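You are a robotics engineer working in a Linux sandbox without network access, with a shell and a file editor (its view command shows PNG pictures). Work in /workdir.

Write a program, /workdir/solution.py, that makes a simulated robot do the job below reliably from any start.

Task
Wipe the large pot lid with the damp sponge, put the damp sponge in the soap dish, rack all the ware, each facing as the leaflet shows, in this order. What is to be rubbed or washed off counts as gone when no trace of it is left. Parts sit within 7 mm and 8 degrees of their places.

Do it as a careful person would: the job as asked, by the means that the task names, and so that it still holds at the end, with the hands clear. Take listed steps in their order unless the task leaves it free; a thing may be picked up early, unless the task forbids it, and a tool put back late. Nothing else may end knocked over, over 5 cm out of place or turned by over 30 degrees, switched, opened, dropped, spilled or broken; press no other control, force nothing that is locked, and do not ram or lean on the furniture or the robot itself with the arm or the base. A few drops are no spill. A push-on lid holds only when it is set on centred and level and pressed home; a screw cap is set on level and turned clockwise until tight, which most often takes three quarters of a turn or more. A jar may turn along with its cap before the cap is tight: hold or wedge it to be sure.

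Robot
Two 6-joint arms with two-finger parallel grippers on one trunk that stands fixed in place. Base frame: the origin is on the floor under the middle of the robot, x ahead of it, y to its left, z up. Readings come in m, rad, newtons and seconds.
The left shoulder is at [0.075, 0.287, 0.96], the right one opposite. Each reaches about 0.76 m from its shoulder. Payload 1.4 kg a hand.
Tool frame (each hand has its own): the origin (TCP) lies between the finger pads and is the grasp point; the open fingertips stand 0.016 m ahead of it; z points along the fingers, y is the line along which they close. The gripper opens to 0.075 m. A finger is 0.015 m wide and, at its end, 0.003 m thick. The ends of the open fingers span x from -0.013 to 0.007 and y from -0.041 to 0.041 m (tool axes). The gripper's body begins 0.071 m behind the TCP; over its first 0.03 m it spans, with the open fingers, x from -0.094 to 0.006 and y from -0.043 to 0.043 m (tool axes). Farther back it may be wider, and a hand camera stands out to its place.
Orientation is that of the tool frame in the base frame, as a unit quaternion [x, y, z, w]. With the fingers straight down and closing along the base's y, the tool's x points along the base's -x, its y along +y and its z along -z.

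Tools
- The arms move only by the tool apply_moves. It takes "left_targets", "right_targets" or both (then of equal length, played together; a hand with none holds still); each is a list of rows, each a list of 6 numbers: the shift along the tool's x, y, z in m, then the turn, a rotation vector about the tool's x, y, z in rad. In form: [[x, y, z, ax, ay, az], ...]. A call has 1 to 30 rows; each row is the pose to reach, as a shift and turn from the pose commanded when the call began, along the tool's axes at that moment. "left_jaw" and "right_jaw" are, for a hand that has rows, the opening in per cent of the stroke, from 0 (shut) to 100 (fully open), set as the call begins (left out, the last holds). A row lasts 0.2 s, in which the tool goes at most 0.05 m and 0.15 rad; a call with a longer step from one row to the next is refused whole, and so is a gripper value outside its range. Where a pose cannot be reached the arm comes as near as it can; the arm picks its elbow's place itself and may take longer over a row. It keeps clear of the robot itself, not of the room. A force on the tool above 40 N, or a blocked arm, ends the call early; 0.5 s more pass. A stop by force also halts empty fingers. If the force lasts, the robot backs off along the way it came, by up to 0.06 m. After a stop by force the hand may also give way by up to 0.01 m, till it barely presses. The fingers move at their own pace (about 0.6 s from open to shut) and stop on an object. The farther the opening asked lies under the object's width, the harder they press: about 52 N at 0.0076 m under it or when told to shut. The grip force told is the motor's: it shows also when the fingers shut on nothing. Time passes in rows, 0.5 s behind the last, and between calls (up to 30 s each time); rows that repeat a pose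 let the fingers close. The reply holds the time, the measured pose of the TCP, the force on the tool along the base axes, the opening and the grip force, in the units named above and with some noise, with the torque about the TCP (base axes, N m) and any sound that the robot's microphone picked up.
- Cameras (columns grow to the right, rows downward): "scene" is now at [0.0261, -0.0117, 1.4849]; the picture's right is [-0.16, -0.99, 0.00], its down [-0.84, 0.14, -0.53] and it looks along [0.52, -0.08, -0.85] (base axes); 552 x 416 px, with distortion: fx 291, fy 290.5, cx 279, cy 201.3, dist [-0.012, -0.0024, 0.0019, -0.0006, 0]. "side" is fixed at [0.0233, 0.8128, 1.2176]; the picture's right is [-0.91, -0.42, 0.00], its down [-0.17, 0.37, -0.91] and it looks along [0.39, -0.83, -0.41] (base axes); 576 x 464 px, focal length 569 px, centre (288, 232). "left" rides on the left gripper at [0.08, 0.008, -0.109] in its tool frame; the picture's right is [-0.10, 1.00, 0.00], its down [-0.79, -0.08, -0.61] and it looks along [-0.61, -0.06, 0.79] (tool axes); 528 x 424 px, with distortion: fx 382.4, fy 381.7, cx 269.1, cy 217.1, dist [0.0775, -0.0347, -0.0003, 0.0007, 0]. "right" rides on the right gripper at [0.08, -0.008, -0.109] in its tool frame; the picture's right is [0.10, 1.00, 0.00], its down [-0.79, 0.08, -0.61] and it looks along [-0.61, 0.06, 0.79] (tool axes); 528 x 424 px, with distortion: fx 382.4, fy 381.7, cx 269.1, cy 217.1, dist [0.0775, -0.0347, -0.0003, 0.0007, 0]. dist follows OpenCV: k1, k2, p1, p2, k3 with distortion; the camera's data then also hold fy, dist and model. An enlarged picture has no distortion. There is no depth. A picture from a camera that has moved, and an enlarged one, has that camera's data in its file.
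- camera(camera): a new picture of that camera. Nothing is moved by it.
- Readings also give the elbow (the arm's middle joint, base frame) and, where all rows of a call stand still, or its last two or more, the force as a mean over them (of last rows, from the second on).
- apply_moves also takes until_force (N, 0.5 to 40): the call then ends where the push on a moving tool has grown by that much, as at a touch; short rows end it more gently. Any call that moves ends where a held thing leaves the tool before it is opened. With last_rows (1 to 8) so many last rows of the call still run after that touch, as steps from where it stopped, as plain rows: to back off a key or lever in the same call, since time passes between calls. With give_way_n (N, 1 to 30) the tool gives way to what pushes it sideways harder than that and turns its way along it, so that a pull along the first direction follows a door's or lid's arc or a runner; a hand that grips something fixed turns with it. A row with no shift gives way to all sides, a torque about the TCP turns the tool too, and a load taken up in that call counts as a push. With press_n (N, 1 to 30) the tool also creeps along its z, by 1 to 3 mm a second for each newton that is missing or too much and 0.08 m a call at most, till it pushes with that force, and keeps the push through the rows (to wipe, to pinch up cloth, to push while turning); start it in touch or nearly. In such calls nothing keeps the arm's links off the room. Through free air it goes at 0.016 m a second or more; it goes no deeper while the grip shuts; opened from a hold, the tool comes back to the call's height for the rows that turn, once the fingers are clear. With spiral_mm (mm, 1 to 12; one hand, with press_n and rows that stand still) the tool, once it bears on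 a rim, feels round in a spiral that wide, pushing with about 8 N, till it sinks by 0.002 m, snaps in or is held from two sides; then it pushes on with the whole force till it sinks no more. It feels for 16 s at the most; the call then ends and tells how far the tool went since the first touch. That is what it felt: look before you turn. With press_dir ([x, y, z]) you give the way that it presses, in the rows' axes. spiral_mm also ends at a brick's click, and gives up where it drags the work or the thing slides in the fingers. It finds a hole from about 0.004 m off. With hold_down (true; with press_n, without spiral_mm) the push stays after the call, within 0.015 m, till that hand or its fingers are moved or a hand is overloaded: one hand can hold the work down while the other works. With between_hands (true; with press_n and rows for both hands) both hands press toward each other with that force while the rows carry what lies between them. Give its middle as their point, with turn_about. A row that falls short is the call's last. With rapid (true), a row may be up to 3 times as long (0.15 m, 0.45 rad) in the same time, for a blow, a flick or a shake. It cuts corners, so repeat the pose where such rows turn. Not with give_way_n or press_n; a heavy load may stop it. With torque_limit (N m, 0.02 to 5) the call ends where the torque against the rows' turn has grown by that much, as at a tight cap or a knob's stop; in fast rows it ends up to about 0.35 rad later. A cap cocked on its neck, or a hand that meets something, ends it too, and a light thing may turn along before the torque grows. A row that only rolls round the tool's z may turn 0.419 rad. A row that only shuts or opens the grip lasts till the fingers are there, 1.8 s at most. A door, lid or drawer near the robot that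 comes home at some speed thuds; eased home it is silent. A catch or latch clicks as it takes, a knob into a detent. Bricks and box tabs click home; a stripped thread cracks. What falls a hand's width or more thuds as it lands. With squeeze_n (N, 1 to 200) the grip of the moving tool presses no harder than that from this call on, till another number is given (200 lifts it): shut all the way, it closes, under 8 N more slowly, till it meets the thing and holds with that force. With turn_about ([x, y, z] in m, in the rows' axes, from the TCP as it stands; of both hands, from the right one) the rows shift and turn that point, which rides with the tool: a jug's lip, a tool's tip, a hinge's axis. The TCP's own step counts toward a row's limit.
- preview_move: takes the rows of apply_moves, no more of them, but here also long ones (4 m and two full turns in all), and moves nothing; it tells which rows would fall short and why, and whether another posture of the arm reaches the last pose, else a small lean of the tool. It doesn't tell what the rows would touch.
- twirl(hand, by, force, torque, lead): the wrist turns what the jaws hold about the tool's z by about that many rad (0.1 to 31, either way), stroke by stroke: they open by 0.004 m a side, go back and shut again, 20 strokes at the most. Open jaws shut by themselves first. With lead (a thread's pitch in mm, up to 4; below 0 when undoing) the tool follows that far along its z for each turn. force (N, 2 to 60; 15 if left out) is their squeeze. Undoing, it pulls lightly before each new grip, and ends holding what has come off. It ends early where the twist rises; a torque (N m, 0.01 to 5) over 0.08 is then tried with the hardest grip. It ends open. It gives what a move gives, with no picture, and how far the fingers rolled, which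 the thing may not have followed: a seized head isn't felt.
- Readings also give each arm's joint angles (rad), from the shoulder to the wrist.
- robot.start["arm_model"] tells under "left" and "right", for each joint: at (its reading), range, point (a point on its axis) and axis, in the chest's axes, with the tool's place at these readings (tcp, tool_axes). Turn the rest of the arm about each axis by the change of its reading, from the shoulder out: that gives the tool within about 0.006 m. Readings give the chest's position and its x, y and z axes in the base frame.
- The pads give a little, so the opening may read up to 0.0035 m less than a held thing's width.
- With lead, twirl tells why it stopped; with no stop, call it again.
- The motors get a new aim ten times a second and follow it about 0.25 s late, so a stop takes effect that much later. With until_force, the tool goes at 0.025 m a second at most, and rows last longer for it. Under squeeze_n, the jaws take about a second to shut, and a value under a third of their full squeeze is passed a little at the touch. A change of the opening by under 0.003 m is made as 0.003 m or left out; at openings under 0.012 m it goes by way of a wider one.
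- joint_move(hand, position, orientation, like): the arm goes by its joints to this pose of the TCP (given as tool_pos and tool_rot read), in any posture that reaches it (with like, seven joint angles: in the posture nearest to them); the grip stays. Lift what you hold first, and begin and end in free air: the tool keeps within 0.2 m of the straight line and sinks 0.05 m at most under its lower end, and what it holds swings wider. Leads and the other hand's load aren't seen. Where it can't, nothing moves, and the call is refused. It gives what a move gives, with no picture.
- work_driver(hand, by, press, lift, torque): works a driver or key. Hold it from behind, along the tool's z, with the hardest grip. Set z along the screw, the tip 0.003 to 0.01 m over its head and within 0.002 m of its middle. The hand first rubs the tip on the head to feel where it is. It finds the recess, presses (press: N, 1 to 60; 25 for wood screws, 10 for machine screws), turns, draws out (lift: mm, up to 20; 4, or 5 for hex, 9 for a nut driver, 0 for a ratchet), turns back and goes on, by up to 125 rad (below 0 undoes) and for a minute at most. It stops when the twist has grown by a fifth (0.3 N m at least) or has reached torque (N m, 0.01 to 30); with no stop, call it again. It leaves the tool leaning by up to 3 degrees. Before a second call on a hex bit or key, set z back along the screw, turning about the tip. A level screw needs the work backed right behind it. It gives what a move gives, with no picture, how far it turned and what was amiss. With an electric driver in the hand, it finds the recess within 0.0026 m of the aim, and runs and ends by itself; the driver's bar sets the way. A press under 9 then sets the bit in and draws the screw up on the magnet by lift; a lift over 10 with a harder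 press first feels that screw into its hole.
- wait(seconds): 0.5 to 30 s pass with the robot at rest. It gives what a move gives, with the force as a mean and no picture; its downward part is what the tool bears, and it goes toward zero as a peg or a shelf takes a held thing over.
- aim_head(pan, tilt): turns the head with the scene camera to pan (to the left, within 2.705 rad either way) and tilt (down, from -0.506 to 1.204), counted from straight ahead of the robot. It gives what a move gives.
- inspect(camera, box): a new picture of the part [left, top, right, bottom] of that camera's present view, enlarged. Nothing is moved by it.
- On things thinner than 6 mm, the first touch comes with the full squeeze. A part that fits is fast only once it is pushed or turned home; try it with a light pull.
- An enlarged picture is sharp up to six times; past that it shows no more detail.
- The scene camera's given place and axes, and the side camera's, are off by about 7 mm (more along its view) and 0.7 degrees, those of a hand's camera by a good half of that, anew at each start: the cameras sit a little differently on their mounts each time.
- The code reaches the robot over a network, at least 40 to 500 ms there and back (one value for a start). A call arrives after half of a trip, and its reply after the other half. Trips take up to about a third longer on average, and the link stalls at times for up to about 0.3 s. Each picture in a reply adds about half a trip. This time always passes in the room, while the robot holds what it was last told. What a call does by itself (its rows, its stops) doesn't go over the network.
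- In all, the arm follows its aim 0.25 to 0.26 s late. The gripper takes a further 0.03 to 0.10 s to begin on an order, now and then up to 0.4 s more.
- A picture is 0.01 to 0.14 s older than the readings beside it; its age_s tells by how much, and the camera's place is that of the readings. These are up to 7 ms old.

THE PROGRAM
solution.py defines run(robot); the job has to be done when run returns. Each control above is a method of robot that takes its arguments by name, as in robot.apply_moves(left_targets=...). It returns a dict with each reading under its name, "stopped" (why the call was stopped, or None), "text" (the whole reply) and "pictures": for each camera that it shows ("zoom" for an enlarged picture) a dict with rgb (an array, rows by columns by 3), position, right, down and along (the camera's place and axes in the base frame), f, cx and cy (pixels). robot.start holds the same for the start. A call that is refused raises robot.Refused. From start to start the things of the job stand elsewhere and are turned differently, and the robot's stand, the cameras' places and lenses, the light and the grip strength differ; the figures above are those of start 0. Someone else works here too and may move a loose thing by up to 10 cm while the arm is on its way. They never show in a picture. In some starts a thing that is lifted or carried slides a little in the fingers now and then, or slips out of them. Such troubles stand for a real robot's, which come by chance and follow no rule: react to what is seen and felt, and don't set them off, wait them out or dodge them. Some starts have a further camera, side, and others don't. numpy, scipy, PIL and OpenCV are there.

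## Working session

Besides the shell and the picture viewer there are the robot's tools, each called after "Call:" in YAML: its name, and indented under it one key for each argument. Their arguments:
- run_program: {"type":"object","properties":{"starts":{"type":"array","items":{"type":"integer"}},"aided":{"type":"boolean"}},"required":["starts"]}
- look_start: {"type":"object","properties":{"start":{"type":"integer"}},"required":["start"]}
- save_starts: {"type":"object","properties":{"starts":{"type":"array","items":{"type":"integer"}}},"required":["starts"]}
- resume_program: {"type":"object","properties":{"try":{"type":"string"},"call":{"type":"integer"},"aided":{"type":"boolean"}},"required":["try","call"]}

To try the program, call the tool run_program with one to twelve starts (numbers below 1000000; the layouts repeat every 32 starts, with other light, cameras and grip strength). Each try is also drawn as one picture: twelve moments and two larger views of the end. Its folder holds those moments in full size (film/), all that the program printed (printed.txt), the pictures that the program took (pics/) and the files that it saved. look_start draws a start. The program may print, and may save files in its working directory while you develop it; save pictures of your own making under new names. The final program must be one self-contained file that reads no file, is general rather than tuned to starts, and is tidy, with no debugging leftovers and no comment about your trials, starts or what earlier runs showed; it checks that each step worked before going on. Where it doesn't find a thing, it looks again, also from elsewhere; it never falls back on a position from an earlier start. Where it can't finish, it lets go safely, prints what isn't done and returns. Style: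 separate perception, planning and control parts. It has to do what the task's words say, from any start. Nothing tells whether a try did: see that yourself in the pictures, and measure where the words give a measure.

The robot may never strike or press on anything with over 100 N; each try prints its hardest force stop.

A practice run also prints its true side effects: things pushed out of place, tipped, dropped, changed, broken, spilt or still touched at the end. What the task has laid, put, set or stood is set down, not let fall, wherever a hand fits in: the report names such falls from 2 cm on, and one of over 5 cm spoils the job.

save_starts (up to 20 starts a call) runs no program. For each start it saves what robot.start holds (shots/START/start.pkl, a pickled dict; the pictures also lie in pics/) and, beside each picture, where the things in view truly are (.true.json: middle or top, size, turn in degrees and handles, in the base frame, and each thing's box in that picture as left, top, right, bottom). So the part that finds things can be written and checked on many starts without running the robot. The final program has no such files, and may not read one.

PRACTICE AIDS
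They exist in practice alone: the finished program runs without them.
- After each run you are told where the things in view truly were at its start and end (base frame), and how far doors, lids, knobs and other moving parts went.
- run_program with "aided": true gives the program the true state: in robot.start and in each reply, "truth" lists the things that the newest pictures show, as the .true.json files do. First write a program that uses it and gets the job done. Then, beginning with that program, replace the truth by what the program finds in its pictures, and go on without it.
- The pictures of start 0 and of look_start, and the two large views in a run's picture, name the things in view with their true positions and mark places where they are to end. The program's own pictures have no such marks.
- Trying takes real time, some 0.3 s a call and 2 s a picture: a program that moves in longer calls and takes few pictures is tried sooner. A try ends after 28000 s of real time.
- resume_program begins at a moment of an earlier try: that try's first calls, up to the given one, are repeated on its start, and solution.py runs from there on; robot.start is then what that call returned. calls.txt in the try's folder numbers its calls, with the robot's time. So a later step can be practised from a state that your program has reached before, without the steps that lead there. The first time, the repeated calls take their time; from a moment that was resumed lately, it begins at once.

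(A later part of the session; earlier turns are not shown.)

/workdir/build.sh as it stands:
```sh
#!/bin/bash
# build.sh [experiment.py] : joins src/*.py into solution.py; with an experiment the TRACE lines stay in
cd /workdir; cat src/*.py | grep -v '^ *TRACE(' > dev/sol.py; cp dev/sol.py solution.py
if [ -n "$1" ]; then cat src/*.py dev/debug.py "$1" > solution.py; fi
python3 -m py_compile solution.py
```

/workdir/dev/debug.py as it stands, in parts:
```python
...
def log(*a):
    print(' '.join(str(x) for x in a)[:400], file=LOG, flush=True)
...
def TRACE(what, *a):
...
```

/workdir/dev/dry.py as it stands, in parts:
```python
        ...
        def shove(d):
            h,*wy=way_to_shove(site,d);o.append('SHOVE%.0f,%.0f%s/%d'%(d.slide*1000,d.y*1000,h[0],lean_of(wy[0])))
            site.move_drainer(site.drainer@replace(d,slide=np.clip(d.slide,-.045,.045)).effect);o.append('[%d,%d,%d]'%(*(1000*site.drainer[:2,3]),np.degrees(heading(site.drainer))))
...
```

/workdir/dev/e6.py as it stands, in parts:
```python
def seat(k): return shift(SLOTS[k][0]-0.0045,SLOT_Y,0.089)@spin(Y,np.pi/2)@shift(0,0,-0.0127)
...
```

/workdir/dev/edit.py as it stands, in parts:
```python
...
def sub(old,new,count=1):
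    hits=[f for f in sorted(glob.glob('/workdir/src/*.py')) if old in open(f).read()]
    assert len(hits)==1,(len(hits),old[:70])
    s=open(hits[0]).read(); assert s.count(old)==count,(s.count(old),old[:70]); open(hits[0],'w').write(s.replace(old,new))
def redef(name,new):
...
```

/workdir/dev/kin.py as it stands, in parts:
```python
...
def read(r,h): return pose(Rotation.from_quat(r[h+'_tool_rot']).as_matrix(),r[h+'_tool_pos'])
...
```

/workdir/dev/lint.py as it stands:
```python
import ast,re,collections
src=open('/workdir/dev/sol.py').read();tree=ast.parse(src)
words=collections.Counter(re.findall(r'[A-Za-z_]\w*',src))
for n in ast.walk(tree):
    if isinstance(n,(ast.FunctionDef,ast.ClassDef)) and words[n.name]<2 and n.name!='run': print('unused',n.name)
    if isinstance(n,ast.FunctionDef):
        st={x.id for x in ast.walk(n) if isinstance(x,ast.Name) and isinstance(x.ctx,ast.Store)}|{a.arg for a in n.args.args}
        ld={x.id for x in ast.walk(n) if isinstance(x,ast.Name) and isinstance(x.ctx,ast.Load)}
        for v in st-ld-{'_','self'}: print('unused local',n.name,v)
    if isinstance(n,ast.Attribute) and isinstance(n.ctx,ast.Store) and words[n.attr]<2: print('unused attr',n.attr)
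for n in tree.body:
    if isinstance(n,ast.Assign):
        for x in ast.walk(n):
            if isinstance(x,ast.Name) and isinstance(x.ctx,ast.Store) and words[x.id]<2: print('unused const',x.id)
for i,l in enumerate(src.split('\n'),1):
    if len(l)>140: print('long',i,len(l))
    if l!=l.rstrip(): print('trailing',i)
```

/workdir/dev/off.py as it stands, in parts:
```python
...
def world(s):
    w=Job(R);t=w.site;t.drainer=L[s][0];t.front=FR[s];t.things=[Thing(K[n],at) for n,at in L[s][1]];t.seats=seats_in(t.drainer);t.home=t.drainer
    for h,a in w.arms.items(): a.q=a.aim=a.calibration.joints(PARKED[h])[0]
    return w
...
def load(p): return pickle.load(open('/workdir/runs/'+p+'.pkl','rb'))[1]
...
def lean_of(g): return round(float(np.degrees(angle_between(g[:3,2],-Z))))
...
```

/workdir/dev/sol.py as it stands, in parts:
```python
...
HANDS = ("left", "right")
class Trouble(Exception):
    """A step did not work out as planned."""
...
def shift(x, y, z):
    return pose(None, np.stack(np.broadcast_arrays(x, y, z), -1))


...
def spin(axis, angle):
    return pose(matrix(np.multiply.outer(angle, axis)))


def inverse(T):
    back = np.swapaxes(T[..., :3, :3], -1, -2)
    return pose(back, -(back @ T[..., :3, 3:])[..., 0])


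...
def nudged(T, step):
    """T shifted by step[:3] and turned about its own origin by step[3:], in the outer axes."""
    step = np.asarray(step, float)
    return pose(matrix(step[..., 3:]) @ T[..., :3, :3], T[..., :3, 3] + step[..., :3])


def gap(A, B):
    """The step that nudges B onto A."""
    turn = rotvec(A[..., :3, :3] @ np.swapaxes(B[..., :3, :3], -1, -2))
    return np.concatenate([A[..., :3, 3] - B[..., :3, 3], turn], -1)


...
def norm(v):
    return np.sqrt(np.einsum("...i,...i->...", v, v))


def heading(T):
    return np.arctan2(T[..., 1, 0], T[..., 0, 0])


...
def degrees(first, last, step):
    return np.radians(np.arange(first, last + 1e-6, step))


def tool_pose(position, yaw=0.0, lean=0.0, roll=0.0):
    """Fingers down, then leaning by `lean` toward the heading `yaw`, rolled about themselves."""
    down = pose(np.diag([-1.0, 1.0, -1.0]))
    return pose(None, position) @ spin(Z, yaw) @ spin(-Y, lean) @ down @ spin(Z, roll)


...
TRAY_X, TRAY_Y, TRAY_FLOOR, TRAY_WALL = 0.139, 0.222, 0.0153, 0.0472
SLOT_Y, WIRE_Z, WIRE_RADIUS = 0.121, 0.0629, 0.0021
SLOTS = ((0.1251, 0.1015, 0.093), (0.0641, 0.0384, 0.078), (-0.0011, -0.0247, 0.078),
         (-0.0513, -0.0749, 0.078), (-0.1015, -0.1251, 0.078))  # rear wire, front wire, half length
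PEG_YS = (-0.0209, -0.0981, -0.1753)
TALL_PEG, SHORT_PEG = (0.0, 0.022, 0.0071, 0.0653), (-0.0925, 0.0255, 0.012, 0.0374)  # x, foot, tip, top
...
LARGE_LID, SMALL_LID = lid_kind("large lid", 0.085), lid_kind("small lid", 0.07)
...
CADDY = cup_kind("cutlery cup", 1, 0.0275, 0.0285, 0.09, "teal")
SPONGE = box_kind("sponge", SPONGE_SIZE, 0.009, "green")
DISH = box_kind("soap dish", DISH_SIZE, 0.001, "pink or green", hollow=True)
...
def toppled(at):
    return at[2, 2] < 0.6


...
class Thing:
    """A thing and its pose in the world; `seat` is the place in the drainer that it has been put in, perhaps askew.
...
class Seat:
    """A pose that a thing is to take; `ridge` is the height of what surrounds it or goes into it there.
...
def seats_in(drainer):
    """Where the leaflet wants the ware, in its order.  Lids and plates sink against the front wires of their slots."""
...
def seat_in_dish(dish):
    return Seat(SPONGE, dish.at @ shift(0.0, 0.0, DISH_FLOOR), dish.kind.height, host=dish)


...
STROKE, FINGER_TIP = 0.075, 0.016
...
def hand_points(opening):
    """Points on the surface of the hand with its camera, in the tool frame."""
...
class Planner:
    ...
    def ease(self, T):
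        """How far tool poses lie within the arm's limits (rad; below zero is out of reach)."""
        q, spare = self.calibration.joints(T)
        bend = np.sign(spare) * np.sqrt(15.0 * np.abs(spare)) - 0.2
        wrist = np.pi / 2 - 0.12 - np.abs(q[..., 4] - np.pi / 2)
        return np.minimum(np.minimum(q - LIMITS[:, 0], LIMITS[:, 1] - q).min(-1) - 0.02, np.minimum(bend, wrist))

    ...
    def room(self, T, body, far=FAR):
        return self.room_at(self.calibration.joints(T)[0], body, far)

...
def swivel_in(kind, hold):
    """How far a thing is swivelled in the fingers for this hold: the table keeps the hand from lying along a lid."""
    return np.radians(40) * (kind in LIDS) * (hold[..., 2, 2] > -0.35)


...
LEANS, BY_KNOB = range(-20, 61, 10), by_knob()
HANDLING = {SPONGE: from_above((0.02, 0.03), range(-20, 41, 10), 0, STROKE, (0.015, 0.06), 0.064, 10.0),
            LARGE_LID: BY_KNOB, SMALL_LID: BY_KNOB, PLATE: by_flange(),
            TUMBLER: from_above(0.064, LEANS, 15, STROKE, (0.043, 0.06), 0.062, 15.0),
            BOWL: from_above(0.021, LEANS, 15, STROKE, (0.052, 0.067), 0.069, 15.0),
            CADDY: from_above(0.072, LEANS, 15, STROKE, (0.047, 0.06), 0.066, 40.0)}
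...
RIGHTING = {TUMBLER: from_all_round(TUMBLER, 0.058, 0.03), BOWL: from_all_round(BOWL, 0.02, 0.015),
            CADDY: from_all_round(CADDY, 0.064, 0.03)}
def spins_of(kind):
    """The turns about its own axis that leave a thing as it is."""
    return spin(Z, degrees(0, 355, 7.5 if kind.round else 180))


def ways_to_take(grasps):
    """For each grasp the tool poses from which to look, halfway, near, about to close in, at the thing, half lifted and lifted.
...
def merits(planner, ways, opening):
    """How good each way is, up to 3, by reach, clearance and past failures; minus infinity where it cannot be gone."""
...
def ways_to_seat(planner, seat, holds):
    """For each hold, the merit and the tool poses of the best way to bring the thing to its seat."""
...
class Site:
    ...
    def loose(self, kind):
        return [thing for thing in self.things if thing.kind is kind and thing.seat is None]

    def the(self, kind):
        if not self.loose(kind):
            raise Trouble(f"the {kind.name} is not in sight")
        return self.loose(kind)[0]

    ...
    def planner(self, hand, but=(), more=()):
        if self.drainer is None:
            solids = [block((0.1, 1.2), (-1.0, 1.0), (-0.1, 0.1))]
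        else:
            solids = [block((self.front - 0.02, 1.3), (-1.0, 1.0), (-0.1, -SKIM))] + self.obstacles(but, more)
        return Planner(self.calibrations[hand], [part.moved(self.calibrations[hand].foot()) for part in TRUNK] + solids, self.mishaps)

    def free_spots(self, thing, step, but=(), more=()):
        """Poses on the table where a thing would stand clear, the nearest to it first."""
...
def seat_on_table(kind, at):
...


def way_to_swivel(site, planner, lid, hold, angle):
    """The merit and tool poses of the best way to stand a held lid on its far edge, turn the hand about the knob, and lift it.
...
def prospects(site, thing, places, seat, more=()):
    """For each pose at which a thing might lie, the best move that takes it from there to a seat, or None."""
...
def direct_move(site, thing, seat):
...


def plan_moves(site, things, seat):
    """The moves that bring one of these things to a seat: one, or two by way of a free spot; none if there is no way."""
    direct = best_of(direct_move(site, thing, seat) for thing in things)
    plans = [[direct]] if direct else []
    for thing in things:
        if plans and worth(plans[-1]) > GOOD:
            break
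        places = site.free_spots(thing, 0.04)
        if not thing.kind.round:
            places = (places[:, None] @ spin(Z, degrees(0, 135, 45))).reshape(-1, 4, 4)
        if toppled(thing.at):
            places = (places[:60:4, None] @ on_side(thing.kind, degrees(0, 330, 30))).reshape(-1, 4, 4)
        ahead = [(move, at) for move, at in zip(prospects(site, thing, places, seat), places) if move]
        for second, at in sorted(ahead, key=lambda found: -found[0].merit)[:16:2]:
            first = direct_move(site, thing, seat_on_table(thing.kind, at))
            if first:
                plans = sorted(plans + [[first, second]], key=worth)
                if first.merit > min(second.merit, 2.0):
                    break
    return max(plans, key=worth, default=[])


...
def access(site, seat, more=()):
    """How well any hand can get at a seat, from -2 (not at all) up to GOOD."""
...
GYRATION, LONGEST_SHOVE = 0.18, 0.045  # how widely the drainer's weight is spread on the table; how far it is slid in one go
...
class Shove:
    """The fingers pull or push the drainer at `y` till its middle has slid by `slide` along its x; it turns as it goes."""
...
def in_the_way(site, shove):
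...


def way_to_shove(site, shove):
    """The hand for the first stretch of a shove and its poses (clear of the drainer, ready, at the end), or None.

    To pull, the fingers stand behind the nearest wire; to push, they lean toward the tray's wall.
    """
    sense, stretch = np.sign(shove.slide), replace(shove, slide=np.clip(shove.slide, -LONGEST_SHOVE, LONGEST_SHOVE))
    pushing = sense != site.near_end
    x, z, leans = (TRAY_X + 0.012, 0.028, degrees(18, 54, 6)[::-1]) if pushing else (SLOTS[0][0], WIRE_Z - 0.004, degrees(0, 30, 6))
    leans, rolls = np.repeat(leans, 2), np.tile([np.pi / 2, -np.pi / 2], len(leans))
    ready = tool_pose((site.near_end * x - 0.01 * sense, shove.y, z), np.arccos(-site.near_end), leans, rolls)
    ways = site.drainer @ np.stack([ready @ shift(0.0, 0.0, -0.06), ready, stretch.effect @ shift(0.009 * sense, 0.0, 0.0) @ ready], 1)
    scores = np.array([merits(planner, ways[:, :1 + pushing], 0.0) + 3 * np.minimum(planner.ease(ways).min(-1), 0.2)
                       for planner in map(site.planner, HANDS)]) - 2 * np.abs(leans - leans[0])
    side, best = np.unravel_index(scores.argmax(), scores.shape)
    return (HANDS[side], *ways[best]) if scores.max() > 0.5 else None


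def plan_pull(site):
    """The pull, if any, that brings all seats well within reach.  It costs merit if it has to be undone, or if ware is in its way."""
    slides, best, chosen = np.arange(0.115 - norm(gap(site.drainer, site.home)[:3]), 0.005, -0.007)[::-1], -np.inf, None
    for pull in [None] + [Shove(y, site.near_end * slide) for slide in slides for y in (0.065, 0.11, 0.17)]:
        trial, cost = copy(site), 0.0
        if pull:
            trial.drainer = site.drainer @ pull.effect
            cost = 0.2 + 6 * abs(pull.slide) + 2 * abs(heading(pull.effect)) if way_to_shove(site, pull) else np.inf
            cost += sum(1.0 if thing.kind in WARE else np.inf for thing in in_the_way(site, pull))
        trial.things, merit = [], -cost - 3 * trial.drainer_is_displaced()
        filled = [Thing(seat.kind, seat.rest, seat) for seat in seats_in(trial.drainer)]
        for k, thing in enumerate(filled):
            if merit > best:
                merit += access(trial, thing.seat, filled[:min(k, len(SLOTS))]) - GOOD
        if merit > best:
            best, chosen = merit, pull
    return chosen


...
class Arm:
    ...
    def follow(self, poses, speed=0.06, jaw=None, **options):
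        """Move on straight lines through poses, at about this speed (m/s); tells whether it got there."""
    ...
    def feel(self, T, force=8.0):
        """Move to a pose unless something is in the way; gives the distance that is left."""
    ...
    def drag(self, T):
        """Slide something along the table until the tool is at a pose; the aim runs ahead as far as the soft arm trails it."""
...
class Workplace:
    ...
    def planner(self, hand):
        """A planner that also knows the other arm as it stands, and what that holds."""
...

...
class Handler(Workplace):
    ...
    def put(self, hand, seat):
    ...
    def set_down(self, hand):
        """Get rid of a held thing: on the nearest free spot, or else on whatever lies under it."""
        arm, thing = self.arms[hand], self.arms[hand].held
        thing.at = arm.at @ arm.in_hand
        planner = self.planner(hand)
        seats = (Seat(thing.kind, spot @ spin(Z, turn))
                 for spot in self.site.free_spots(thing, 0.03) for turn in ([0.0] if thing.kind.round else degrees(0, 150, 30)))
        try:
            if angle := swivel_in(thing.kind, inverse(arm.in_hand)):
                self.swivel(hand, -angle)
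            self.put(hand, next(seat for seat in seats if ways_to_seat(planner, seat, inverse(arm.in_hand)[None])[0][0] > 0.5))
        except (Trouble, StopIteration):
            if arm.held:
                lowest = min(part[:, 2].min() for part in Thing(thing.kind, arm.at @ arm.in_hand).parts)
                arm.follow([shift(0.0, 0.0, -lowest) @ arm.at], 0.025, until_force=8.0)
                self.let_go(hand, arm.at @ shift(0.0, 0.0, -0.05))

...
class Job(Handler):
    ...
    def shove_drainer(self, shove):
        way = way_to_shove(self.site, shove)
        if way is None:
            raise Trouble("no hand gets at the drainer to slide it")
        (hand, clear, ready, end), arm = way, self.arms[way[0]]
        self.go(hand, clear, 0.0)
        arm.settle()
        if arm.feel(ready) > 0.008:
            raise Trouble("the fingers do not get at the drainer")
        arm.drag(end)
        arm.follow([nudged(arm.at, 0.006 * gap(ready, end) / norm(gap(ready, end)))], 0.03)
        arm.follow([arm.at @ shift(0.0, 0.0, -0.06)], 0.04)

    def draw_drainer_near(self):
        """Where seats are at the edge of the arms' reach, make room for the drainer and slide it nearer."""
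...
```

View /workdir/pics/m.png

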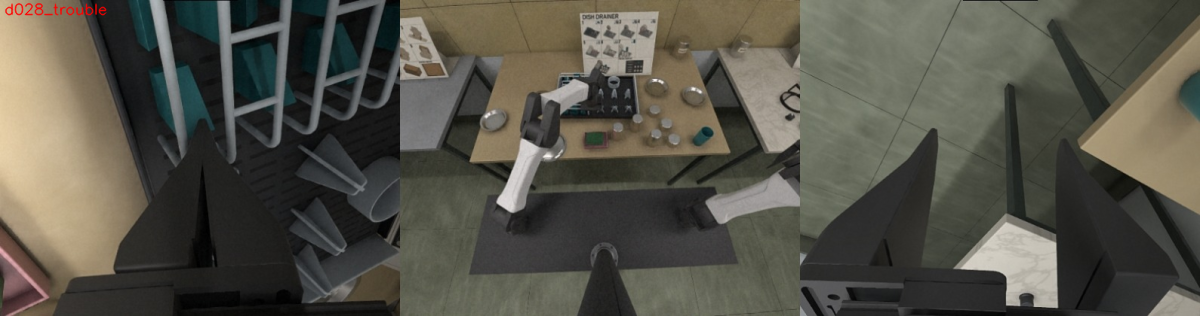

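```bash
cd /workdir/dev && export OMP_NUM_THREADS=1 && grep -n -A8 'def tool_pose' ../src/*.py | cut -c1-200; cat > t1.py <<'E'
from off import *
for s in (1,6,12,16,21,23):
    w=world(s);site=w.site
    for y in (0.11,-0.0209,-0.0981,-0.1753):
      for sl in (-0.02,-0.038):
        p=Shove(y,sl)
        tr=copy(site)
        tr.drainer=site.drainer@p.effect
        tr.things=[]
        filled=[Thing(seat.kind, seat.rest, seat) for seat in seats_in(tr.drainer)]
        a=[access(tr,th.seat,filled[:min(k,len(SLOTS))]) for k,th in enumerate(filled)]
        print(s,y,sl,round(np.degrees(heading(tr.drainer))),np.round(a,1),[t.kind for t in in_the_way(site,p)],flush=True)
E
timeout 550 python3 t1.py
```

```text
../src/00_geometry.py:96:def tool_pose(position, yaw=0.0, lean=0.0, roll=0.0):
../src/00_geometry.py-97-    """Fingers down, then leaning by `lean` toward the heading `yaw`, rolled about themselves."""
../src/00_geometry.py-98-    down = pose(np.diag([-1.0, 1.0, -1.0]))
../src/00_geometry.py-99-    return pose(None, position) @ spin(Z, yaw) @ spin(-Y, lean) @ down @ spin(Z, roll)
../src/00_geometry.py-100-
../src/00_geometry.py-101-
../src/00_geometry.py-102-def corners(xs, ys, zs):
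../src/00_geometry.py-103-    return np.array([[x, y, z] for x in xs for y in ys for z in zs], float)
../src/00_geometry.py-104-
1 0.11 -0.02 4 [1.7 1.7 1.7 1.7 1.7 1.7 1.7 1.7 1.7 1.7 1.7 1.7] [sponge]
1 0.11 -0.038 8 [1.7 1.7 1.7 1.7 1.7 1.7 1.7 1.7 1.7 1.7 1.7 1.7] [soap dish, sponge, tumbler]
1 -0.0209 -0.02 0 [1.7 1.7 1.7 1.7 1.7 1.7 1.7 1.7 1.7 1.7 1.7 1.7] [tumbler]
1 -0.0209 -0.038 -1 [1.7 1.7 1.7 1.7 1.7 1.7 1.7 1.7 1.7 1.7 1.7 1.7] [soap dish, sponge, tumbler, tumbler]
1 -0.0981 -0.02 -3 [1.7 1.7 1.7 1.7 1.7 1.7 1.7 1.7 1.7 1.7 1.7 1.7] [tumbler, tumbler]
1 -0.0981 -0.038 -6 [1.7 1.7 1.7 1.7 1.7 1.7 1.7 1.7 1.7 1.7 1.7 1.7] [soap dish, sponge, tumbler, tumbler]
1 -0.1753 -0.02 -6 [1.7 1.7 1.7 1.7 1.7 1.7 1.7 1.7 1.7 1.7 1.7 1.7] [tumbler, tumbler]
1 -0.1753 -0.038 -11 [1.7 1.7 1.7 1.7 1.7 1.7 1.7 1.7 1.7 1.7 1.7 1.7] [soap dish, tumbler, tumbler, large lid]
6 0.11 -0.02 12 [1.7 1.7 1.7 1.7 1.7 1.7 1.7 1.7 1.7 1.7 1.7 0.6] []
6 0.11 -0.038 16 [1.7 1.7 1.7 1.7 1.7 1.7 1.7 1.7 1.7 1.7 1.7 1.1] [sponge]
6 -0.0209 -0.02 7 [1.7 1.7 1.7 1.7 1.7 1.7 1.7 1.7 1.7 1.7 1.7 1.1] []
6 -0.0209 -0.038 7 [1.7 1.7 1.7 1.7 1.7 1.7 1.7 1.7 1.7 1.7 1.7 1.5] []
6 -0.0981 -0.02 5 [1.7 1.7 1.7 1.7 1.7 1.7 1.7 1.7 1.7 1.7 1.7 1.2] []
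6 -0.0981 -0.038 2 [1.7 1.7 1.7 1.7 1.7 1.7 1.7 1.7 1.7 1.7 1.7 1.7] []
6 -0.1753 -0.02 2 [1.7 1.7 1.7 1.7 1.7 1.7 1.7 1.7 1.7 1.7 1.7 1.3] []
6 -0.1753 -0.038 -4 [1.7 1.7 1.7 1.7 1.7 1.7 1.7 1.7 1.7 1.7 1.7 1.7] []
12 0.11 -0.02 4 [1.7 1.7 1.7 1.7 1.7 1.7 1.7 1.7 1.7 1.7 1.7 1.1] []
12 0.11 -0.038 7 [1.7 1.7 1.7 1.7 1.7 1.7 1.7 1.7 1.7 1.7 1.7 1.3] [sponge]
12 -0.0209 -0.02 -1 [1.7 1.7 1.3 1.7 1.7 1.7 1.7 1.7 1.7 1.7 1.7 1.2] []
12 -0.0209 -0.038 -1 [1.7 1.7 1.6 1.7 1.7 1.7 1.7 1.7 1.7 1.7 1.7 1.7] [tumbler]
12 -0.0981 -0.02 -4 [ 1.4  1.7 -0.3  1.7  1.7  1.7  1.7  1.7  1.7  1.7  1.7  1.4] []
12 -0.0981 -0.038 -7 [1.6 1.7 1.6 1.7 1.7 1.7 1.7 1.7 1.7 1.7 1.7 1.7] [tumbler]
12 -0.1753 -0.02 -6 [0.6 1.7 0.7 1.7 1.7 1.7 1.7 1.7 1.7 1.7 1.7 1.7] []
12 -0.1753 -0.038 -12 [-2.   1.7  1.7  1.7  1.7  1.7  1.7  1.7  1.7  1.7  1.7  1.7] [tumbler]
16 0.11 -0.02 3 [1.5 0.8 1.7 1.7 1.7 1.7 1.7 1.7 1.7 1.7 1.7 1.4] []
16 0.11 -0.038 7 [1.7 1.7 1.7 1.7 1.7 1.7 1.7 1.7 1.7 1.7 1.7 1.7] []
16 -0.0209 -0.02 -1 [-2.   0.4  1.5  1.7  1.7  1.7  1.7  1.7  1.7  1.7  1.7  1.7] []
16 -0.0209 -0.038 -2 [1.4 1.4 1.7 1.7 1.7 1.7 1.7 1.7 1.7 1.7 1.7 1.7] []
16 -0.0981 -0.02 -4 [-2.  -2.   1.6  1.7  1.7  1.7  1.7  1.7  1.7  1.7  1.7  1.7] []
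16 -0.0981 -0.038 -7 [1.3 1.1 1.7 1.7 1.7 1.7 1.7 1.7 1.7 1.7 1.7 1.7] []
16 -0.1753 -0.02 -7 [-2.  -2.   1.7  1.7  1.7  1.7  1.7  1.7  1.7  1.7  1.7  1.7] []
16 -0.1753 -0.038 -12 [1.2 0.5 1.7 1.7 1.7 1.7 1.7 1.7 1.7 1.7 1.7 1.7] [tumbler]
21 0.11 -0.02 2 [1.7 1.7 1.5 1.7 1.7 1.7 1.7 1.7 1.7 1.7 1.7 0.5] []
21 0.11 -0.038 6 [1.7 1.7 1.7 1.7 1.7 1.7 1.7 1.7 1.7 1.7 1.7 0.9] [sponge]
21 -0.0209 -0.02 -2 [ 1.1  1.7 -2.   1.7  1.7  1.7  1.7  1.7  1.7  1.7  1.7  0.9] [tumbler]
21 -0.0209 -0.038 -3 [1.7 1.7 0.9 1.7 1.7 1.7 1.7 1.7 1.7 1.7 1.7 1.4] [tumbler]
21 -0.0981 -0.02 -5 [-2.   1.7 -2.   1.7  1.7  1.7  1.7  1.7  1.7  1.7  1.7  1.2] [tumbler]
21 -0.0981 -0.038 -8 [ 0.7  1.7 -0.1  1.7  1.7  1.7  1.7  1.7  1.7  1.7  1.7  1.7] [tumbler]
21 -0.1753 -0.02 -8 [-2.   1.7 -2.   1.7  1.7  1.7  1.7  1.7  1.7  1.7  1.7  1.2] [tumbler]
21 -0.1753 -0.038 -13 [-2.   1.7  0.6  1.7  1.7  1.7  1.7  1.7  1.7  1.7  1.7  1.7] [tumbler]
23 0.11 -0.02 1 [1.7 1.7 1.7 1.7 1.7 1.7 1.7 1.7 1.7 1.7 1.7 1.7] []
23 0.11 -0.038 4 [1.7 1.7 1.7 1.7 1.7 1.7 1.7 1.7 1.7 1.7 1.7 1.7] []
23 -0.0209 -0.02 -4 [1.7 1.7 1.7 1.7 1.7 1.7 1.7 1.7 1.7 1.7 1.7 1.7] []
23 -0.0209 -0.038 -4 [1.7 1.7 1.7 1.7 1.7 1.7 1.7 1.7 1.7 1.7 1.7 1.7] []
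23 -0.0981 -0.02 -7 [1.7 1.7 1.7 1.7 1.7 1.7 1.7 1.7 1.7 1.7 1.7 1.7] []
23 -0.0981 -0.038 -10 [1.7 1.7 1.7 1.7 1.7 1.7 1.7 1.7 1.7 1.7 1.7 1.7] []
23 -0.1753 -0.02 -9 [1.7 1.7 1.7 1.7 1.7 1.7 1.7 1.7 1.7 1.7 1.7 1.7] []
23 -0.1753 -0.038 -15 [1.7 1.7 1.7 1.7 1.7 1.7 1.7 1.7 1.7 1.7 1.7 1.7] [soap dish]
```

```bash
cd /workdir && python3 - <<'E'
import glob,re
rows=[]
for f in sorted(glob.glob('runs/0[3-5][0-9]_start*/log.txt')):
    L=open(f).read().split('\n')
    for i,l in enumerate(L):
        m=re.match(r'MOVE (\w+) (.*?) \[.*\] to \[(.*)\] merit ([-\d.]+) lean (\d+)',l)
        if m and float(m[4])<1.35 and m[2]!='sponge':
            j=i+1;hov=0;tr=[]
            while j<len(L) and not L[j].startswith(('survey','MOVE')):
                hov+=L[j].startswith('  hover');
                if L[j].startswith('TROUBLE'): tr.append(L[j][8:50])
                j+=1
            s=int(f.split('start')[1].split('/')[0])
            rows.append((m[2],float(m[4]),f.split('/')[1],s%32,m[3].split()[0],m[5],hov,tr))
for r in sorted(rows): 
    if r[0]=='cutlery cup': print(*r)
E
```

```text
cutlery cup 0.32 051_start21 21 762.7 60 1 []
cutlery cup 0.46 052_start149 21 768.6 60 0 ['the right arm was stopped on its way t 125']
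cutlery cup 0.51 042_start85 21 763.7 60 1 []
cutlery cup 0.62 053_start181 21 764.7 60 5 ['the cutlery cup does not go into its place']
cutlery cup 0.83 039_start38 6 742. 60 1 []
cutlery cup 1.29 034_start1 1 747.8 60 4 ['the cutlery cup does not go into its place']
```

```bash
cd /workdir/dev && export OMP_NUM_THREADS=1 && cat > t1.py <<'E'
from off import *
for s in (6,12,21):
    w=world(s);site=w.site
    for y in (0.11,0.065,-0.0209,-0.0981):
      for sl in (-0.042,-0.055,-0.07):
        p=Shove(y,sl)
        tr=copy(site)
        tr.drainer=site.drainer@p.effect
        tr.things=[]
        filled=[Thing(seat.kind, seat.rest, seat) for seat in seats_in(tr.drainer)]
        a=[access(tr,th.seat,filled[:min(k,len(SLOTS))]) for k,th in enumerate(filled)]
        print(s,y,sl,round(np.degrees(heading(tr.drainer))),np.round(a,1)[[0,1,2,3,4,11]],[t.kind for t in in_the_way(site,p)],flush=True)
E
timeout 550 python3 t1.py
```

```text
6 0.11 -0.042 16 [1.7 1.7 1.7 1.7 1.7 1.1] [sponge]
6 0.11 -0.055 19 [1.7 1.7 1.7 1.7 1.7 1.4] [soap dish, sponge]
6 0.11 -0.07 22 [1.7 1.7 1.7 1.7 1.7 1.7] [soap dish]
6 0.065 -0.042 13 [1.7 1.7 1.7 1.7 1.7 1.3] []
6 0.065 -0.055 15 [1.7 1.7 1.7 1.7 1.7 1.5] [sponge]
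6 0.065 -0.07 16 [1.7 1.7 1.7 1.7 1.7 1.7] [soap dish, sponge]
6 -0.0209 -0.042 7 [1.7 1.7 1.7 1.7 1.7 1.7] []
6 -0.0209 -0.055 6 [1.7 1.7 1.7 1.7 1.7 1.7] []
6 -0.0209 -0.07 6 [1.7 1.7 1.7 1.7 1.7 1.7] []
6 -0.0981 -0.042 1 [1.7 1.7 1.7 1.7 1.7 1.7] []
6 -0.0981 -0.055 -1 [1.7 1.7 1.7 1.7 1.7 1.7] []
6 -0.0981 -0.07 -4 [1.7 1.7 1.7 1.7 1.7 1.7] [tumbler]
12 0.11 -0.042 8 [1.7 1.7 1.7 1.7 1.7 1.4] [sponge, bowl]
12 0.11 -0.055 11 [1.7 1.7 1.7 1.7 1.7 1.6] [soap dish, sponge, bowl]
12 0.11 -0.07 14 [1.7 1.7 1.7 1.7 1.7 1.7] [soap dish, sponge, bowl, tumbler]
12 0.065 -0.042 5 [1.7 1.7 1.7 1.7 1.7 1.5] [sponge]
12 0.065 -0.055 6 [1.7 1.7 1.7 1.7 1.7 1.7] [sponge, tumbler]
12 0.065 -0.07 8 [1.7 1.7 1.7 1.7 1.7 1.7] [soap dish, sponge, bowl, tumbler]
12 -0.0209 -0.042 -2 [1.7 1.7 1.6 1.7 1.7 1.7] [tumbler]
12 -0.0209 -0.055 -2 [1.7 1.7 1.7 1.7 1.7 1.7] [tumbler]
12 -0.0209 -0.07 -3 [1.7 1.7 1.7 1.7 1.7 1.7] [soap dish, sponge, tumbler]
12 -0.0981 -0.042 -7 [1.7 1.7 1.7 1.7 1.7 1.7] [tumbler]
12 -0.0981 -0.055 -10 [1.7 1.7 1.7 1.7 1.7 1.7] [tumbler]
12 -0.0981 -0.07 -12 [1.7 1.7 1.7 1.7 1.7 1.7] [soap dish, tumbler]
21 0.11 -0.042 7 [1.7 1.7 1.7 1.7 1.7 1. ] [sponge]
21 0.11 -0.055 9 [1.7 1.7 1.7 1.7 1.7 1.2] [sponge]
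21 0.11 -0.07 12 [1.7 1.7 1.7 1.7 1.7 1.4] [soap dish, sponge, tumbler]
21 0.065 -0.042 3 [1.7 1.7 1.7 1.7 1.7 1.2] [sponge, tumbler]
21 0.065 -0.055 5 [1.7 1.7 1.7 1.7 1.7 1.4] [sponge, tumbler]
21 0.065 -0.07 6 [1.7 1.7 1.7 1.7 1.7 1.7] [sponge, tumbler]
21 -0.0209 -0.042 -3 [1.7 1.7 1.2 1.7 1.7 1.4] [tumbler]
21 -0.0209 -0.055 -4 [1.7 1.7 1.6 1.7 1.7 1.7] [tumbler]
21 -0.0209 -0.07 -4 [1.7 1.7 1.7 1.7 1.7 1.7] [sponge, tumbler, tumbler]
21 -0.0981 -0.042 -9 [0.8 1.7 0.8 1.7 1.7 1.7] [tumbler]
21 -0.0981 -0.055 -11 [1.2 1.7 1.6 1.7 1.7 1.7] [tumbler, tumbler]
21 -0.0981 -0.07 -14 [1.7 1.7 1.7 1.7 1.7 1.7] [soap dish, tumbler, tumbler]
```

```bash
cd /workdir/dev && export OMP_NUM_THREADS=1 && cat > t1.py <<'E'
from off import *
for c in ('053_start210/c529','053_start210/c617','053_start210/c774','053_start210/c839','052_start146/c0','052_start178/c0'):
    if c.endswith('c0'):
        fs=sorted(glob.glob('../runs/'+c[:-1]+'*.pkl'),key=lambda f:int(f.split('/c')[-1][:-4]))
        c=fs[len(fs)//2][8:-4]
    site=load(c).site if hasattr(load(c),'site') else load(c)['site']
    tr=copy(site);tr.things=[]
    filled=[Thing(seat.kind, seat.rest, seat) for seat in seats_in(tr.drainer)]
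    print(c,np.round(site.drainer[:2,3],3),round(np.degrees(heading(site.drainer))),[t.kind for t in site.things if t.seat])
    print('  none',[round(access(tr,th.seat),2) for th in filled[:5]],' small|large',round(access(tr,filled[1].seat,filled[:1]),2),'large|small',round(access(tr,filled[0].seat,filled[1:2]),2),'small|plates',round(access(tr,filled[1].seat,filled[2:5]),2))
    if site.loose(SMALL_LID):
        print('  real',access(site,site.seats[1]),[ (round(m.merit,2),m.hand,lean_of(m.hold)) for m in plan_moves(site,site.loose(SMALL_LID),site.seats[1])])
E
timeout 550 python3 t1.py; grep -h 'MOVE.* lid' ../runs/052_start1{46,78}/log.txt | cut -c1-150
```

```text
053_start210/c529 [0.57 0.01] 171 []
  none [np.float64(1.52), np.float64(-0.88), 1.7, -2.0, -2.0]  small|large -0.88 large|small -2.0 small|plates -2.0
  real -0.8801246615649805 []
053_start210/c617 [0.54 0.01] 167 []
  none [np.float64(1.59), np.float64(0.12), 1.7, 1.7, 1.7]  small|large 0.12 large|small -0.61 small|plates -2.0
  real 0.11772284893609841 []
053_start210/c774 [0.54 0.01] 167 [plate, tumbler, cutlery cup]
  none [np.float64(1.59), np.float64(0.12), 1.7, 1.7, 1.7]  small|large 0.12 large|small -0.61 small|plates -2.0
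  real 0.11772282396209333 []
053_start210/c839 [0.54 0.01] 167 [plate, tumbler, cutlery cup, large lid]
  none [np.float64(1.59), np.float64(0.12), 1.7, 1.7, 1.7]  small|large 0.12 large|small -0.61 small|plates -2.0
  real 0.11772355304738413 []
052_start146/c861 [0.56 0.01] 165 [plate, cutlery cup, large lid, bowl, bowl]
  none [np.float64(1.59), np.float64(0.06), 1.7, 1.7, 1.7]  small|large 0.06 large|small -0.78 small|plates -2.0
  real 0.064385518723858 [(np.float64(2.23), 'left', 25), (np.float64(0.36), 'right', 98)]
052_start178/c1007 [ 0.57 -0.02] 164 [cutlery cup, plate, large lid, bowl, bowl, tumbler]
  none [np.float64(1.48), np.float64(0.12), 1.7, 1.7, 1.7]  small|large 0.12 large|small -0.73 small|plates -2.0
  real 0.11772807395386042 [(np.float64(2.22), 'left', 25), (np.float64(0.4), 'right', 98)]
MOVE left large lid [410.1 369.7   0. ] to [365.  261.8   0. ] merit 3.00 lean 35 t 166 c71 w241 p14
MOVE right large lid [368.7 265.7   0. ] to [412.7 -78.2 104. ] merit 1.47 lean 52 t 1148 c652 w2992 p142
MOVE left small lid [638.1 346.2   0. ] to [353.8 241.8   0. ] merit 2.22 lean 35 t 1891 c1105 w3843 p227
MOVE right small lid [355.  242.8   0. ] to [471.6 -94.2  89. ] merit 0.35 lean 58 t 1942 c1141 w3892 p231
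MOVE left large lid [418.4 347.6   0. ] to [371.2 218.4   0. ] merit 3.00 lean 35 t 170 c81 w251 p15
MOVE right large lid [375.6 222.4   0. ] to [416.8 -98.8 104. ] merit 1.51 lean 52 t 1129 c715 w3022 p152
MOVE left small lid [645.9 322.7   0. ] to [360.  178.4   0. ] merit 2.22 lean 35 t 1905 c1244 w3925 p250
MOVE right small lid [360.4 179.6   0. ] to [ 475.4 -115.6   89. ] merit 0.39 lean 58 t 1956 c1286 w3978 p255
```

```bash
cd /workdir/dev && export OMP_NUM_THREADS=1 && cat > t1.py <<'E'
from off import *
for c in ('053_start210/c839','053_start210/c1298'):
    o=load(c);site=o.site if hasattr(o,'site') else o['site']
    lid=site.the(SMALL_LID);seat=site.seats[1]
    places=site.free_spots(lid,0.04)
    pr=prospects(site,lid,places,seat)
    print(c,len(places),sum(p is not None for p in pr),access(site,seat))
    for hand in HANDS:
        pl=site.planner(hand,(lid,))
        for g,h in zip(BY_KNOB.grasps,BY_KNOB.holds):
            m=ways_to_seat(pl,seat,h[None])[0][0]
            if m>-np.inf: print(hand,lean_of(h),m,way_to_swivel(site,pl,lid,g,swivel_in(SMALL_LID,h))[0], merits(pl, ways_to_take(places[:, None] @ spins_of(SMALL_LID) @ g), BY_KNOB.jaw).max())
    ahead=sorted([(m.merit,at[:2,3]) for m,at in zip(pr,places) if m],key=lambda a:-a[0])
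    for m,at in ahead[:40]:
        f=direct_move(site,lid,seat_on_table(SMALL_LID,shift(*at,0.)))
        print(round(m,2),at,f and f.merit)
E
timeout 550 python3 t1.py
```

```text
053_start210/c839 59 23 0.11772355304738413
right 92 1.3317764660453502 2.8918007870459825 2.9999999999999996
right 98 1.595501330825162 2.8953492129540166 2.9171798969453118
0.38 [ 0.7  -0.48] None
0.38 [ 0.7  -0.44] None
0.38 [ 0.7 -0.4] None
0.38 [ 0.7  -0.36] None
0.38 [ 0.66 -0.52] None
0.38 [0.34 0.32] 2.230922568399966
0.38 [ 0.66 -0.48] None
0.38 [ 0.66 -0.4 ] None
0.38 [ 0.66 -0.44] None
0.38 [0.34 0.28] 2.230922568399966
0.38 [ 0.62 -0.48] None
0.38 [ 0.62 -0.44] None
0.38 [ 0.7  -0.28] None
0.38 [ 0.66 -0.32] None
0.38 [ 0.7  -0.52] None
0.35 [ 0.7  -0.32] None
0.35 [0.34 0.24] 2.230922568399966
0.35 [0.34 0.2 ] 2.230922568399966
0.32 [0.38 0.32] 2.230922568399966
0.3 [ 0.62 -0.32] None
0.25 [ 0.66 -0.36] None
0.22 [ 0.62 -0.4 ] None
0.11 [ 0.62 -0.36] None
053_start210/c1298 130 0 -2.0
```

```bash
cd /workdir && cp -r src dev/src_053 && cd dev && cat edit.py | head -30 && cat > e1.py <<'E'
from edit import *
sub('''def plan_moves(site, things, seat):''','''def within_reach(site, thing, places):
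    """Those of these poses that a hand reaches in a grasp in which it can take the thing."""
    handling, reached = (RIGHTING if toppled(thing.at) else HANDLING)[thing.kind], np.zeros(len(places), bool)
    for hand in HANDS:
        planner, grasps = site.planner(hand, (thing,)), spins_of(thing.kind)[:, None] @ handling.grasps
        for k in np.flatnonzero(np.isfinite(merits(planner, ways_to_take(thing.at @ grasps), handling.jaw)).any(0)):
            reached |= (planner.ease(places[:, None] @ grasps[:, k]) > 0).any(1)
    return places[reached]


def plan_moves(site, things, seat):''')
sub('''        ahead = [(move, at) for move, at in zip(prospects(site, thing, places, seat), places) if move]
        for second, at in sorted(ahead, key=lambda found: -found[0].merit)[:16:2]:
            first = direct_move(site, thing, seat_on_table(thing.kind, at))
            if first:
                plans = sorted(plans + [[first, second]], key=worth)
                if first.merit > min(second.merit, 2.0):
                    break
''','''        places = within_reach(site, thing, places)
        ahead = [(move, at) for move, at in zip(prospects(site, thing, places, seat), places) if move]
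        ahead.sort(key=lambda found: -found[0].merit)
        for k, (second, at) in enumerate(ahead[::2] + ahead[1::2]):
            first = direct_move(site, thing, seat_on_table(thing.kind, at))
            plans = sorted(plans + [[first, second]] * bool(first), key=worth)
            if first and first.merit > min(second.merit, 2.0) or k >= (7 if plans else 40):
                break
''')
redef('way_to_shove','''def way_to_shove(site, shove):
    """The hand for the first stretch of a shove and its poses (clear of the drainer, ready, at the end), or None.

    To push, the shut fingers lean toward the tray's wall; to pull, they stand behind the nearest wire or between the fins of a short peg.
    """
    sense, stretch = np.sign(shove.slide), replace(shove, slide=np.clip(shove.slide, -LONGEST_SHOVE, LONGEST_SHOVE))
    if sense != site.near_end:
        x, z, leans, rolls = -sense * (TRAY_X + 0.012), 0.028, degrees(18, 54, 6)[::-1], degrees(-90, 90, 180)
    elif shove.y > 0:
        x, z, leans, rolls = sense * SLOTS[0][0], WIRE_Z - 0.004, degrees(0, 30, 6), degrees(-90, 90, 180)
    else:
        x, z, leans, rolls = SHORT_PEG[0] - sense * 0.013, TRAY_FLOOR + FINGER_TIP + 0.004, degrees(0, 12, 6), [0.0]
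    leans, rolls = np.repeat(leans, len(rolls)), np.tile(rolls, len(leans))
    ready = tool_pose((x - 0.01 * sense, shove.y, z), np.arccos(-site.near_end), leans, rolls)
    ways = site.drainer @ np.stack([ready @ shift(0.0, 0.0, -0.06), ready, stretch.effect @ shift(0.009 * sense, 0.0, 0.0) @ ready], 1)
    scores = np.array([merits(planner, ways[:, :1 + (sense != site.near_end)], 0.0) + 3 * np.minimum(planner.ease(ways).min(-1), 0.2)
                       for planner in map(site.planner, HANDS)]) - 2 * np.abs(leans - leans[0])
    side, best = np.unravel_index(scores.argmax(), scores.shape)
    return (HANDS[side], *ways[best]) if scores.max() > 0.5 else None
''')
sub('for y in (0.065, 0.11, 0.17)]','for y in (*PEG_YS[:2], 0.085, 0.12, 0.165)]')
sub('''        if arm.feel(ready) > 0.008:
            raise Trouble("the fingers do not get at the drainer")
        arm.drag(end)
        TRACE("drawn", arm)
        arm.follow([nudged(arm.at, 0.006 * gap(ready, end) / norm(gap(ready, end)))], 0.03)
        arm.follow([arm.at @ shift(0.0, 0.0, -0.06)], 0.04)
''','''        if got_there := arm.feel(ready) < 0.008:
            arm.drag(end)
            TRACE("drawn", arm)
            arm.follow([nudged(arm.at, 0.006 * gap(ready, end) / norm(gap(ready, end)))], 0.03)
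        arm.follow([arm.at @ shift(0.0, 0.0, -0.06)], 0.04)
        if not got_there:
            raise Trouble("the fingers do not get at the drainer")
''')
sub('''        seats = (Seat(thing.kind, spot @ spin(Z, turn))
                 for spot in self.site.free_spots(thing, 0.03) for turn in ([0.0] if thing.kind.round else degrees(0, 150, 30)))
''','''        seats = [Seat(thing.kind, spot @ spin(Z, turn))
                 for spot in self.site.free_spots(thing, 0.03) for turn in ([0.0] if thing.kind.round else degrees(0, 150, 30))]
''')
sub('''            self.put(hand, next(seat for seat in seats if ways_to_seat(planner, seat, inverse(arm.in_hand)[None])[0][0] > 0.5))
''','''            hold = inverse(arm.in_hand)[None]
            self.put(hand, next(seat for least in (2.5, 0.5) for seat in seats if ways_to_seat(planner, seat, hold)[0][0] > least))
''')
sub('on the nearest free spot, or else','on the nearest spot with room and reach to spare, or else')
E
python3 e1.py && cd .. && ./build.sh && python3 dev/lint.py; cat dev/rack18.py dev/full.py; grep -n -A3 'def degrees' src/00*
```

```text
import re,glob
def sub(old,new,count=1):
    hits=[f for f in sorted(glob.glob('/workdir/src/*.py')) if old in open(f).read()]
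    assert len(hits)==1,(len(hits),old[:70])
    s=open(hits[0]).read(); assert s.count(old)==count,(s.count(old),old[:70]); open(hits[0],'w').write(s.replace(old,new))
def redef(name,new):
    "replace a whole top-level function or a method"
    for f in sorted(glob.glob('/workdir/src/*.py')):
        s=open(f).read(); m=re.search(r'^( *)def '+name+r'\(.*?(?=\n\n+(?! {0,99}\n)(?!\1 )|\Z)',s,re.S|re.M)
        if m:
            tail=m.group(0)[len(m.group(0).rstrip('\n')):]
            open(f,'w').write(s[:m.start()]+new.strip('\n')+tail+s[m.end():]); return
    raise KeyError(name)
def run(robot):
    VERBOSE[0] = True; w = begin(robot); w.wiped = True; guarded(w, w.do)
def run(robot):
    w = begin(robot); guarded(w, w.do)
92:def degrees(first, last, step):
93-    return np.radians(np.arange(first, last + 1e-6, step))
94-
95-
```

```bash
cd /workdir/dev && export OMP_NUM_THREADS=1 && cat > t1.py <<'E'
from off import *
for s in (1,6,12,16,18,21,23,29):
    w=world(s);site=w.site
    site.the(SPONGE).at=seat_in_dish(site.the(DISH)).at
    t=time.time();p=plan_pull(site);t=time.time()-t
    tr=copy(site)
    if p: tr.drainer=site.drainer@p.effect
    tr.things=[]
    filled=[Thing(seat.kind, seat.rest, seat) for seat in seats_in(tr.drainer)]
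    a=[access(tr,th.seat,filled[:min(k,len(SLOTS))]) for k,th in enumerate(filled)]
    wy=p and way_to_shove(site,p)
    print(s,round(t,1),p and (p.y,round(float(p.slide),3),wy[0],lean_of(wy[1]),[t.kind for t in in_the_way(site,p)]),np.round(a,1),flush=True)
site=load('053_start210/c839');site=site.site if hasattr(site,'site') else site['site']
t=time.time();print([(m.merit,m.hand) for m in plan_moves(site,site.loose(SMALL_LID),site.seats[1])],time.time()-t)
site=load('053_start181/c966');site=site.site if hasattr(site,'site') else site['site']
t=time.time();print([(m.merit,m.hand) for m in plan_moves(site,site.loose(CADDY),site.seats[-1])],time.time()-t,access(site,site.seats[-1]))
E
timeout 550 python3 t1.py
```

```text
1 1.1 None [1.7 1.7 1.7 1.7 1.7 1.7 1.7 1.7 1.7 1.7 1.7 1.4]
6 3.3 (0.085, -0.031, 'left', 12, []) [1.7 1.7 1.7 1.7 1.7 1.7 1.7 1.7 1.7 1.7 1.7 1.1]
12 3.3 (0.085, -0.038, 'left', 18, []) [1.7 1.7 1.7 1.7 1.7 1.7 1.7 1.7 1.7 1.7 1.7 1.4]
16 4.6 (0.085, -0.038, 'right', 30, []) [1.7 1.6 1.7 1.7 1.7 1.7 1.7 1.7 1.7 1.7 1.7 1.7]
18 6.9 (0.165, 0.087, 'right', 6, [tumbler, tumbler]) [1.6 0.1 1.7 1.7 1.7 1.7 1.7 1.7 0.9 1.5 0.8 1.7]
21 3.4 (0.085, -0.038, 'left', 18, []) [1.7 1.7 1.7 1.7 1.7 1.7 1.7 1.7 1.7 1.7 1.7 1.1]
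23 0.9 (0.12, -0.01, 'left', 6, []) [1.7 1.7 1.7 1.7 1.7 1.7 1.7 1.7 1.7 1.7 1.7 1.7]
29 0.5 None [1.7 1.7 1.7 1.7 1.7 1.7 1.7 1.7 1.7 1.7 1.7 1.7]
[(np.float64(2.230922568399966), 'left'), (np.float64(0.3820591164613978), 'right')] 0.3381524085998535
[] 0.023694753646850586 -1.6405482392159056
```

```bash
cd /workdir/dev && export OMP_NUM_THREADS=1 && cat > t1.py <<'E'
from off import *
for s in (6,12,21):
    w=world(s);site=w.site
    site.the(SPONGE).at=seat_in_dish(site.the(DISH)).at
    for y in PEG_YS[:2]:
      for h in HANDS:
        pl=site.planner(h)
        leans=degrees(0,30,6)
        ready=site.drainer@tool_pose((SHORT_PEG[0]+0.023,y,TRAY_FLOOR+0.02),0.0,leans,0.0)
        print(s,y,h,pl.ease(ready),pl.ease(ready@shift(0,0,-.06)),pl.room(ready@shift(0,0,-.06),hand_points(0.0))*1000)
E
timeout 550 python3 t1.py
```

```text
6 -0.0209 left [-1.47 -1.35 -1.2  -1.03 -0.82 -0.49] [-1.52 -1.37 -1.2  -0.98 -0.69  0.16] [21.45 12.48 20.63 34.43 31.91 32.5 ]
6 -0.0209 right [-1.59 -1.46 -1.31 -1.14 -0.93 -0.63] [-1.64 -1.48 -1.3  -1.08 -0.78  0.11] [46.   44.24 38.9  36.29 31.16 32.5 ]
6 -0.0981 left [-1.72 -1.62 -1.52 -1.4  -1.28 -1.14] [-1.76 -1.64 -1.51 -1.37 -1.21 -1.03] [41.49 43.76 37.15 36.02 34.57 35.85]
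6 -0.0981 right [-1.46 -1.31 -1.13 -0.9  -0.55  0.29] [-1.51 -1.33 -1.11 -0.81  0.09  0.54] [45.9  38.83 35.3  32.53 35.25 32.5 ]
12 -0.0209 left [-1.7  -1.59 -1.46 -1.32 -1.17 -0.98] [-1.74 -1.6  -1.45 -1.28 -1.07 -0.79] [31.49 39.23 28.81 22.98 32.41 29.67]
12 -0.0209 right [-1.58 -1.45 -1.3  -1.14 -0.93 -0.64] [-1.62 -1.47 -1.29 -1.07 -0.79  0.07] [19.56 36.22 38.69 36.36 31.09 32.5 ]
12 -0.0981 left [-1.89 -1.79 -1.69 -1.58 -1.47 -1.34] [-1.92 -1.81 -1.68 -1.55 -1.4  -1.23] [15.28 23.95 41.62 45.9  39.18 34.71]
12 -0.0981 right [-1.42 -1.26 -1.08 -0.84 -0.41  0.36] [-1.47 -1.28 -1.06 -0.74  0.2   0.57] [ 9.75 29.77 33.95 33.38 35.25 32.5 ]
21 -0.0209 left [-1.69 -1.57 -1.44 -1.29 -1.12 -0.91] [-1.73 -1.59 -1.42 -1.24 -1.01 -0.68] [36.72 40.17 31.36 28.77 35.48 29.63]
21 -0.0209 right [-1.69 -1.57 -1.45 -1.3  -1.14 -0.95] [-1.73 -1.59 -1.43 -1.26 -1.04 -0.75] [ 4.   21.73 40.02 37.61 36.65 29.4 ]
21 -0.0981 left [-1.86 -1.76 -1.65 -1.53 -1.4  -1.26] [-1.89 -1.77 -1.64 -1.49 -1.33 -1.14] [17.12 30.71 42.79 42.82 38.97 34.23]
21 -0.0981 right [-1.52 -1.38 -1.22 -1.03 -0.78 -0.08] [-1.56 -1.4  -1.2  -0.95 -0.57  0.34] [20.53 34.06 38.63 34.06 33.34 32.5 ]
```

```bash
cd /workdir/dev && export OMP_NUM_THREADS=1 && cat > t1.py <<'E'
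from off import *
for d in sorted(glob.glob('../runs/0[45]*_start*')):
    s=int(d.split('start')[1])
    if s%32 not in (1,6,12,21): continue
    fs=sorted(glob.glob(d+'/c*.pkl'),key=lambda f:int(f.split('/c')[-1][:-4]))
    if not fs: continue
    try:
        site=load(fs[0][8:-4]);site=site.site if hasattr(site,'site') else site['site']
        out=[]
        for sl in (0,-0.02,-0.038,-0.055,-0.07,-0.085):
            tr=copy(site);tr.things=[];tr.drainer=site.home@Shove(0.085,sl).effect
            out.append(access(tr,seats_in(tr.drainer)[-1]))
        print(s%32,d[8:],np.round(site.home[:2,3],3),np.round(out,1),flush=True)
    except Exception as e: print(d,repr(e)[:80])
E
timeout 550 python3 t1.py | sort -n
```

```text
6 052_start166 [0.65 0.06] [0.4 1.  1.2 1.6 1.7 1.7]
12 052_start140 [ 0.68 -0.01] [1.2 1.4 1.7 1.7 1.7 1.7]
21 051_start21 [0.7  0.02] [-2.  -2.  -0.1  0.5  0.9  1.2]
21 052_start149 [0.71 0.02] [-2.  -0.6  0.3  0.6  1.1  1.4]
21 053_start181 [0.71 0.01] [-2.  -2.   0.1  0.5  1.   1.3]
```

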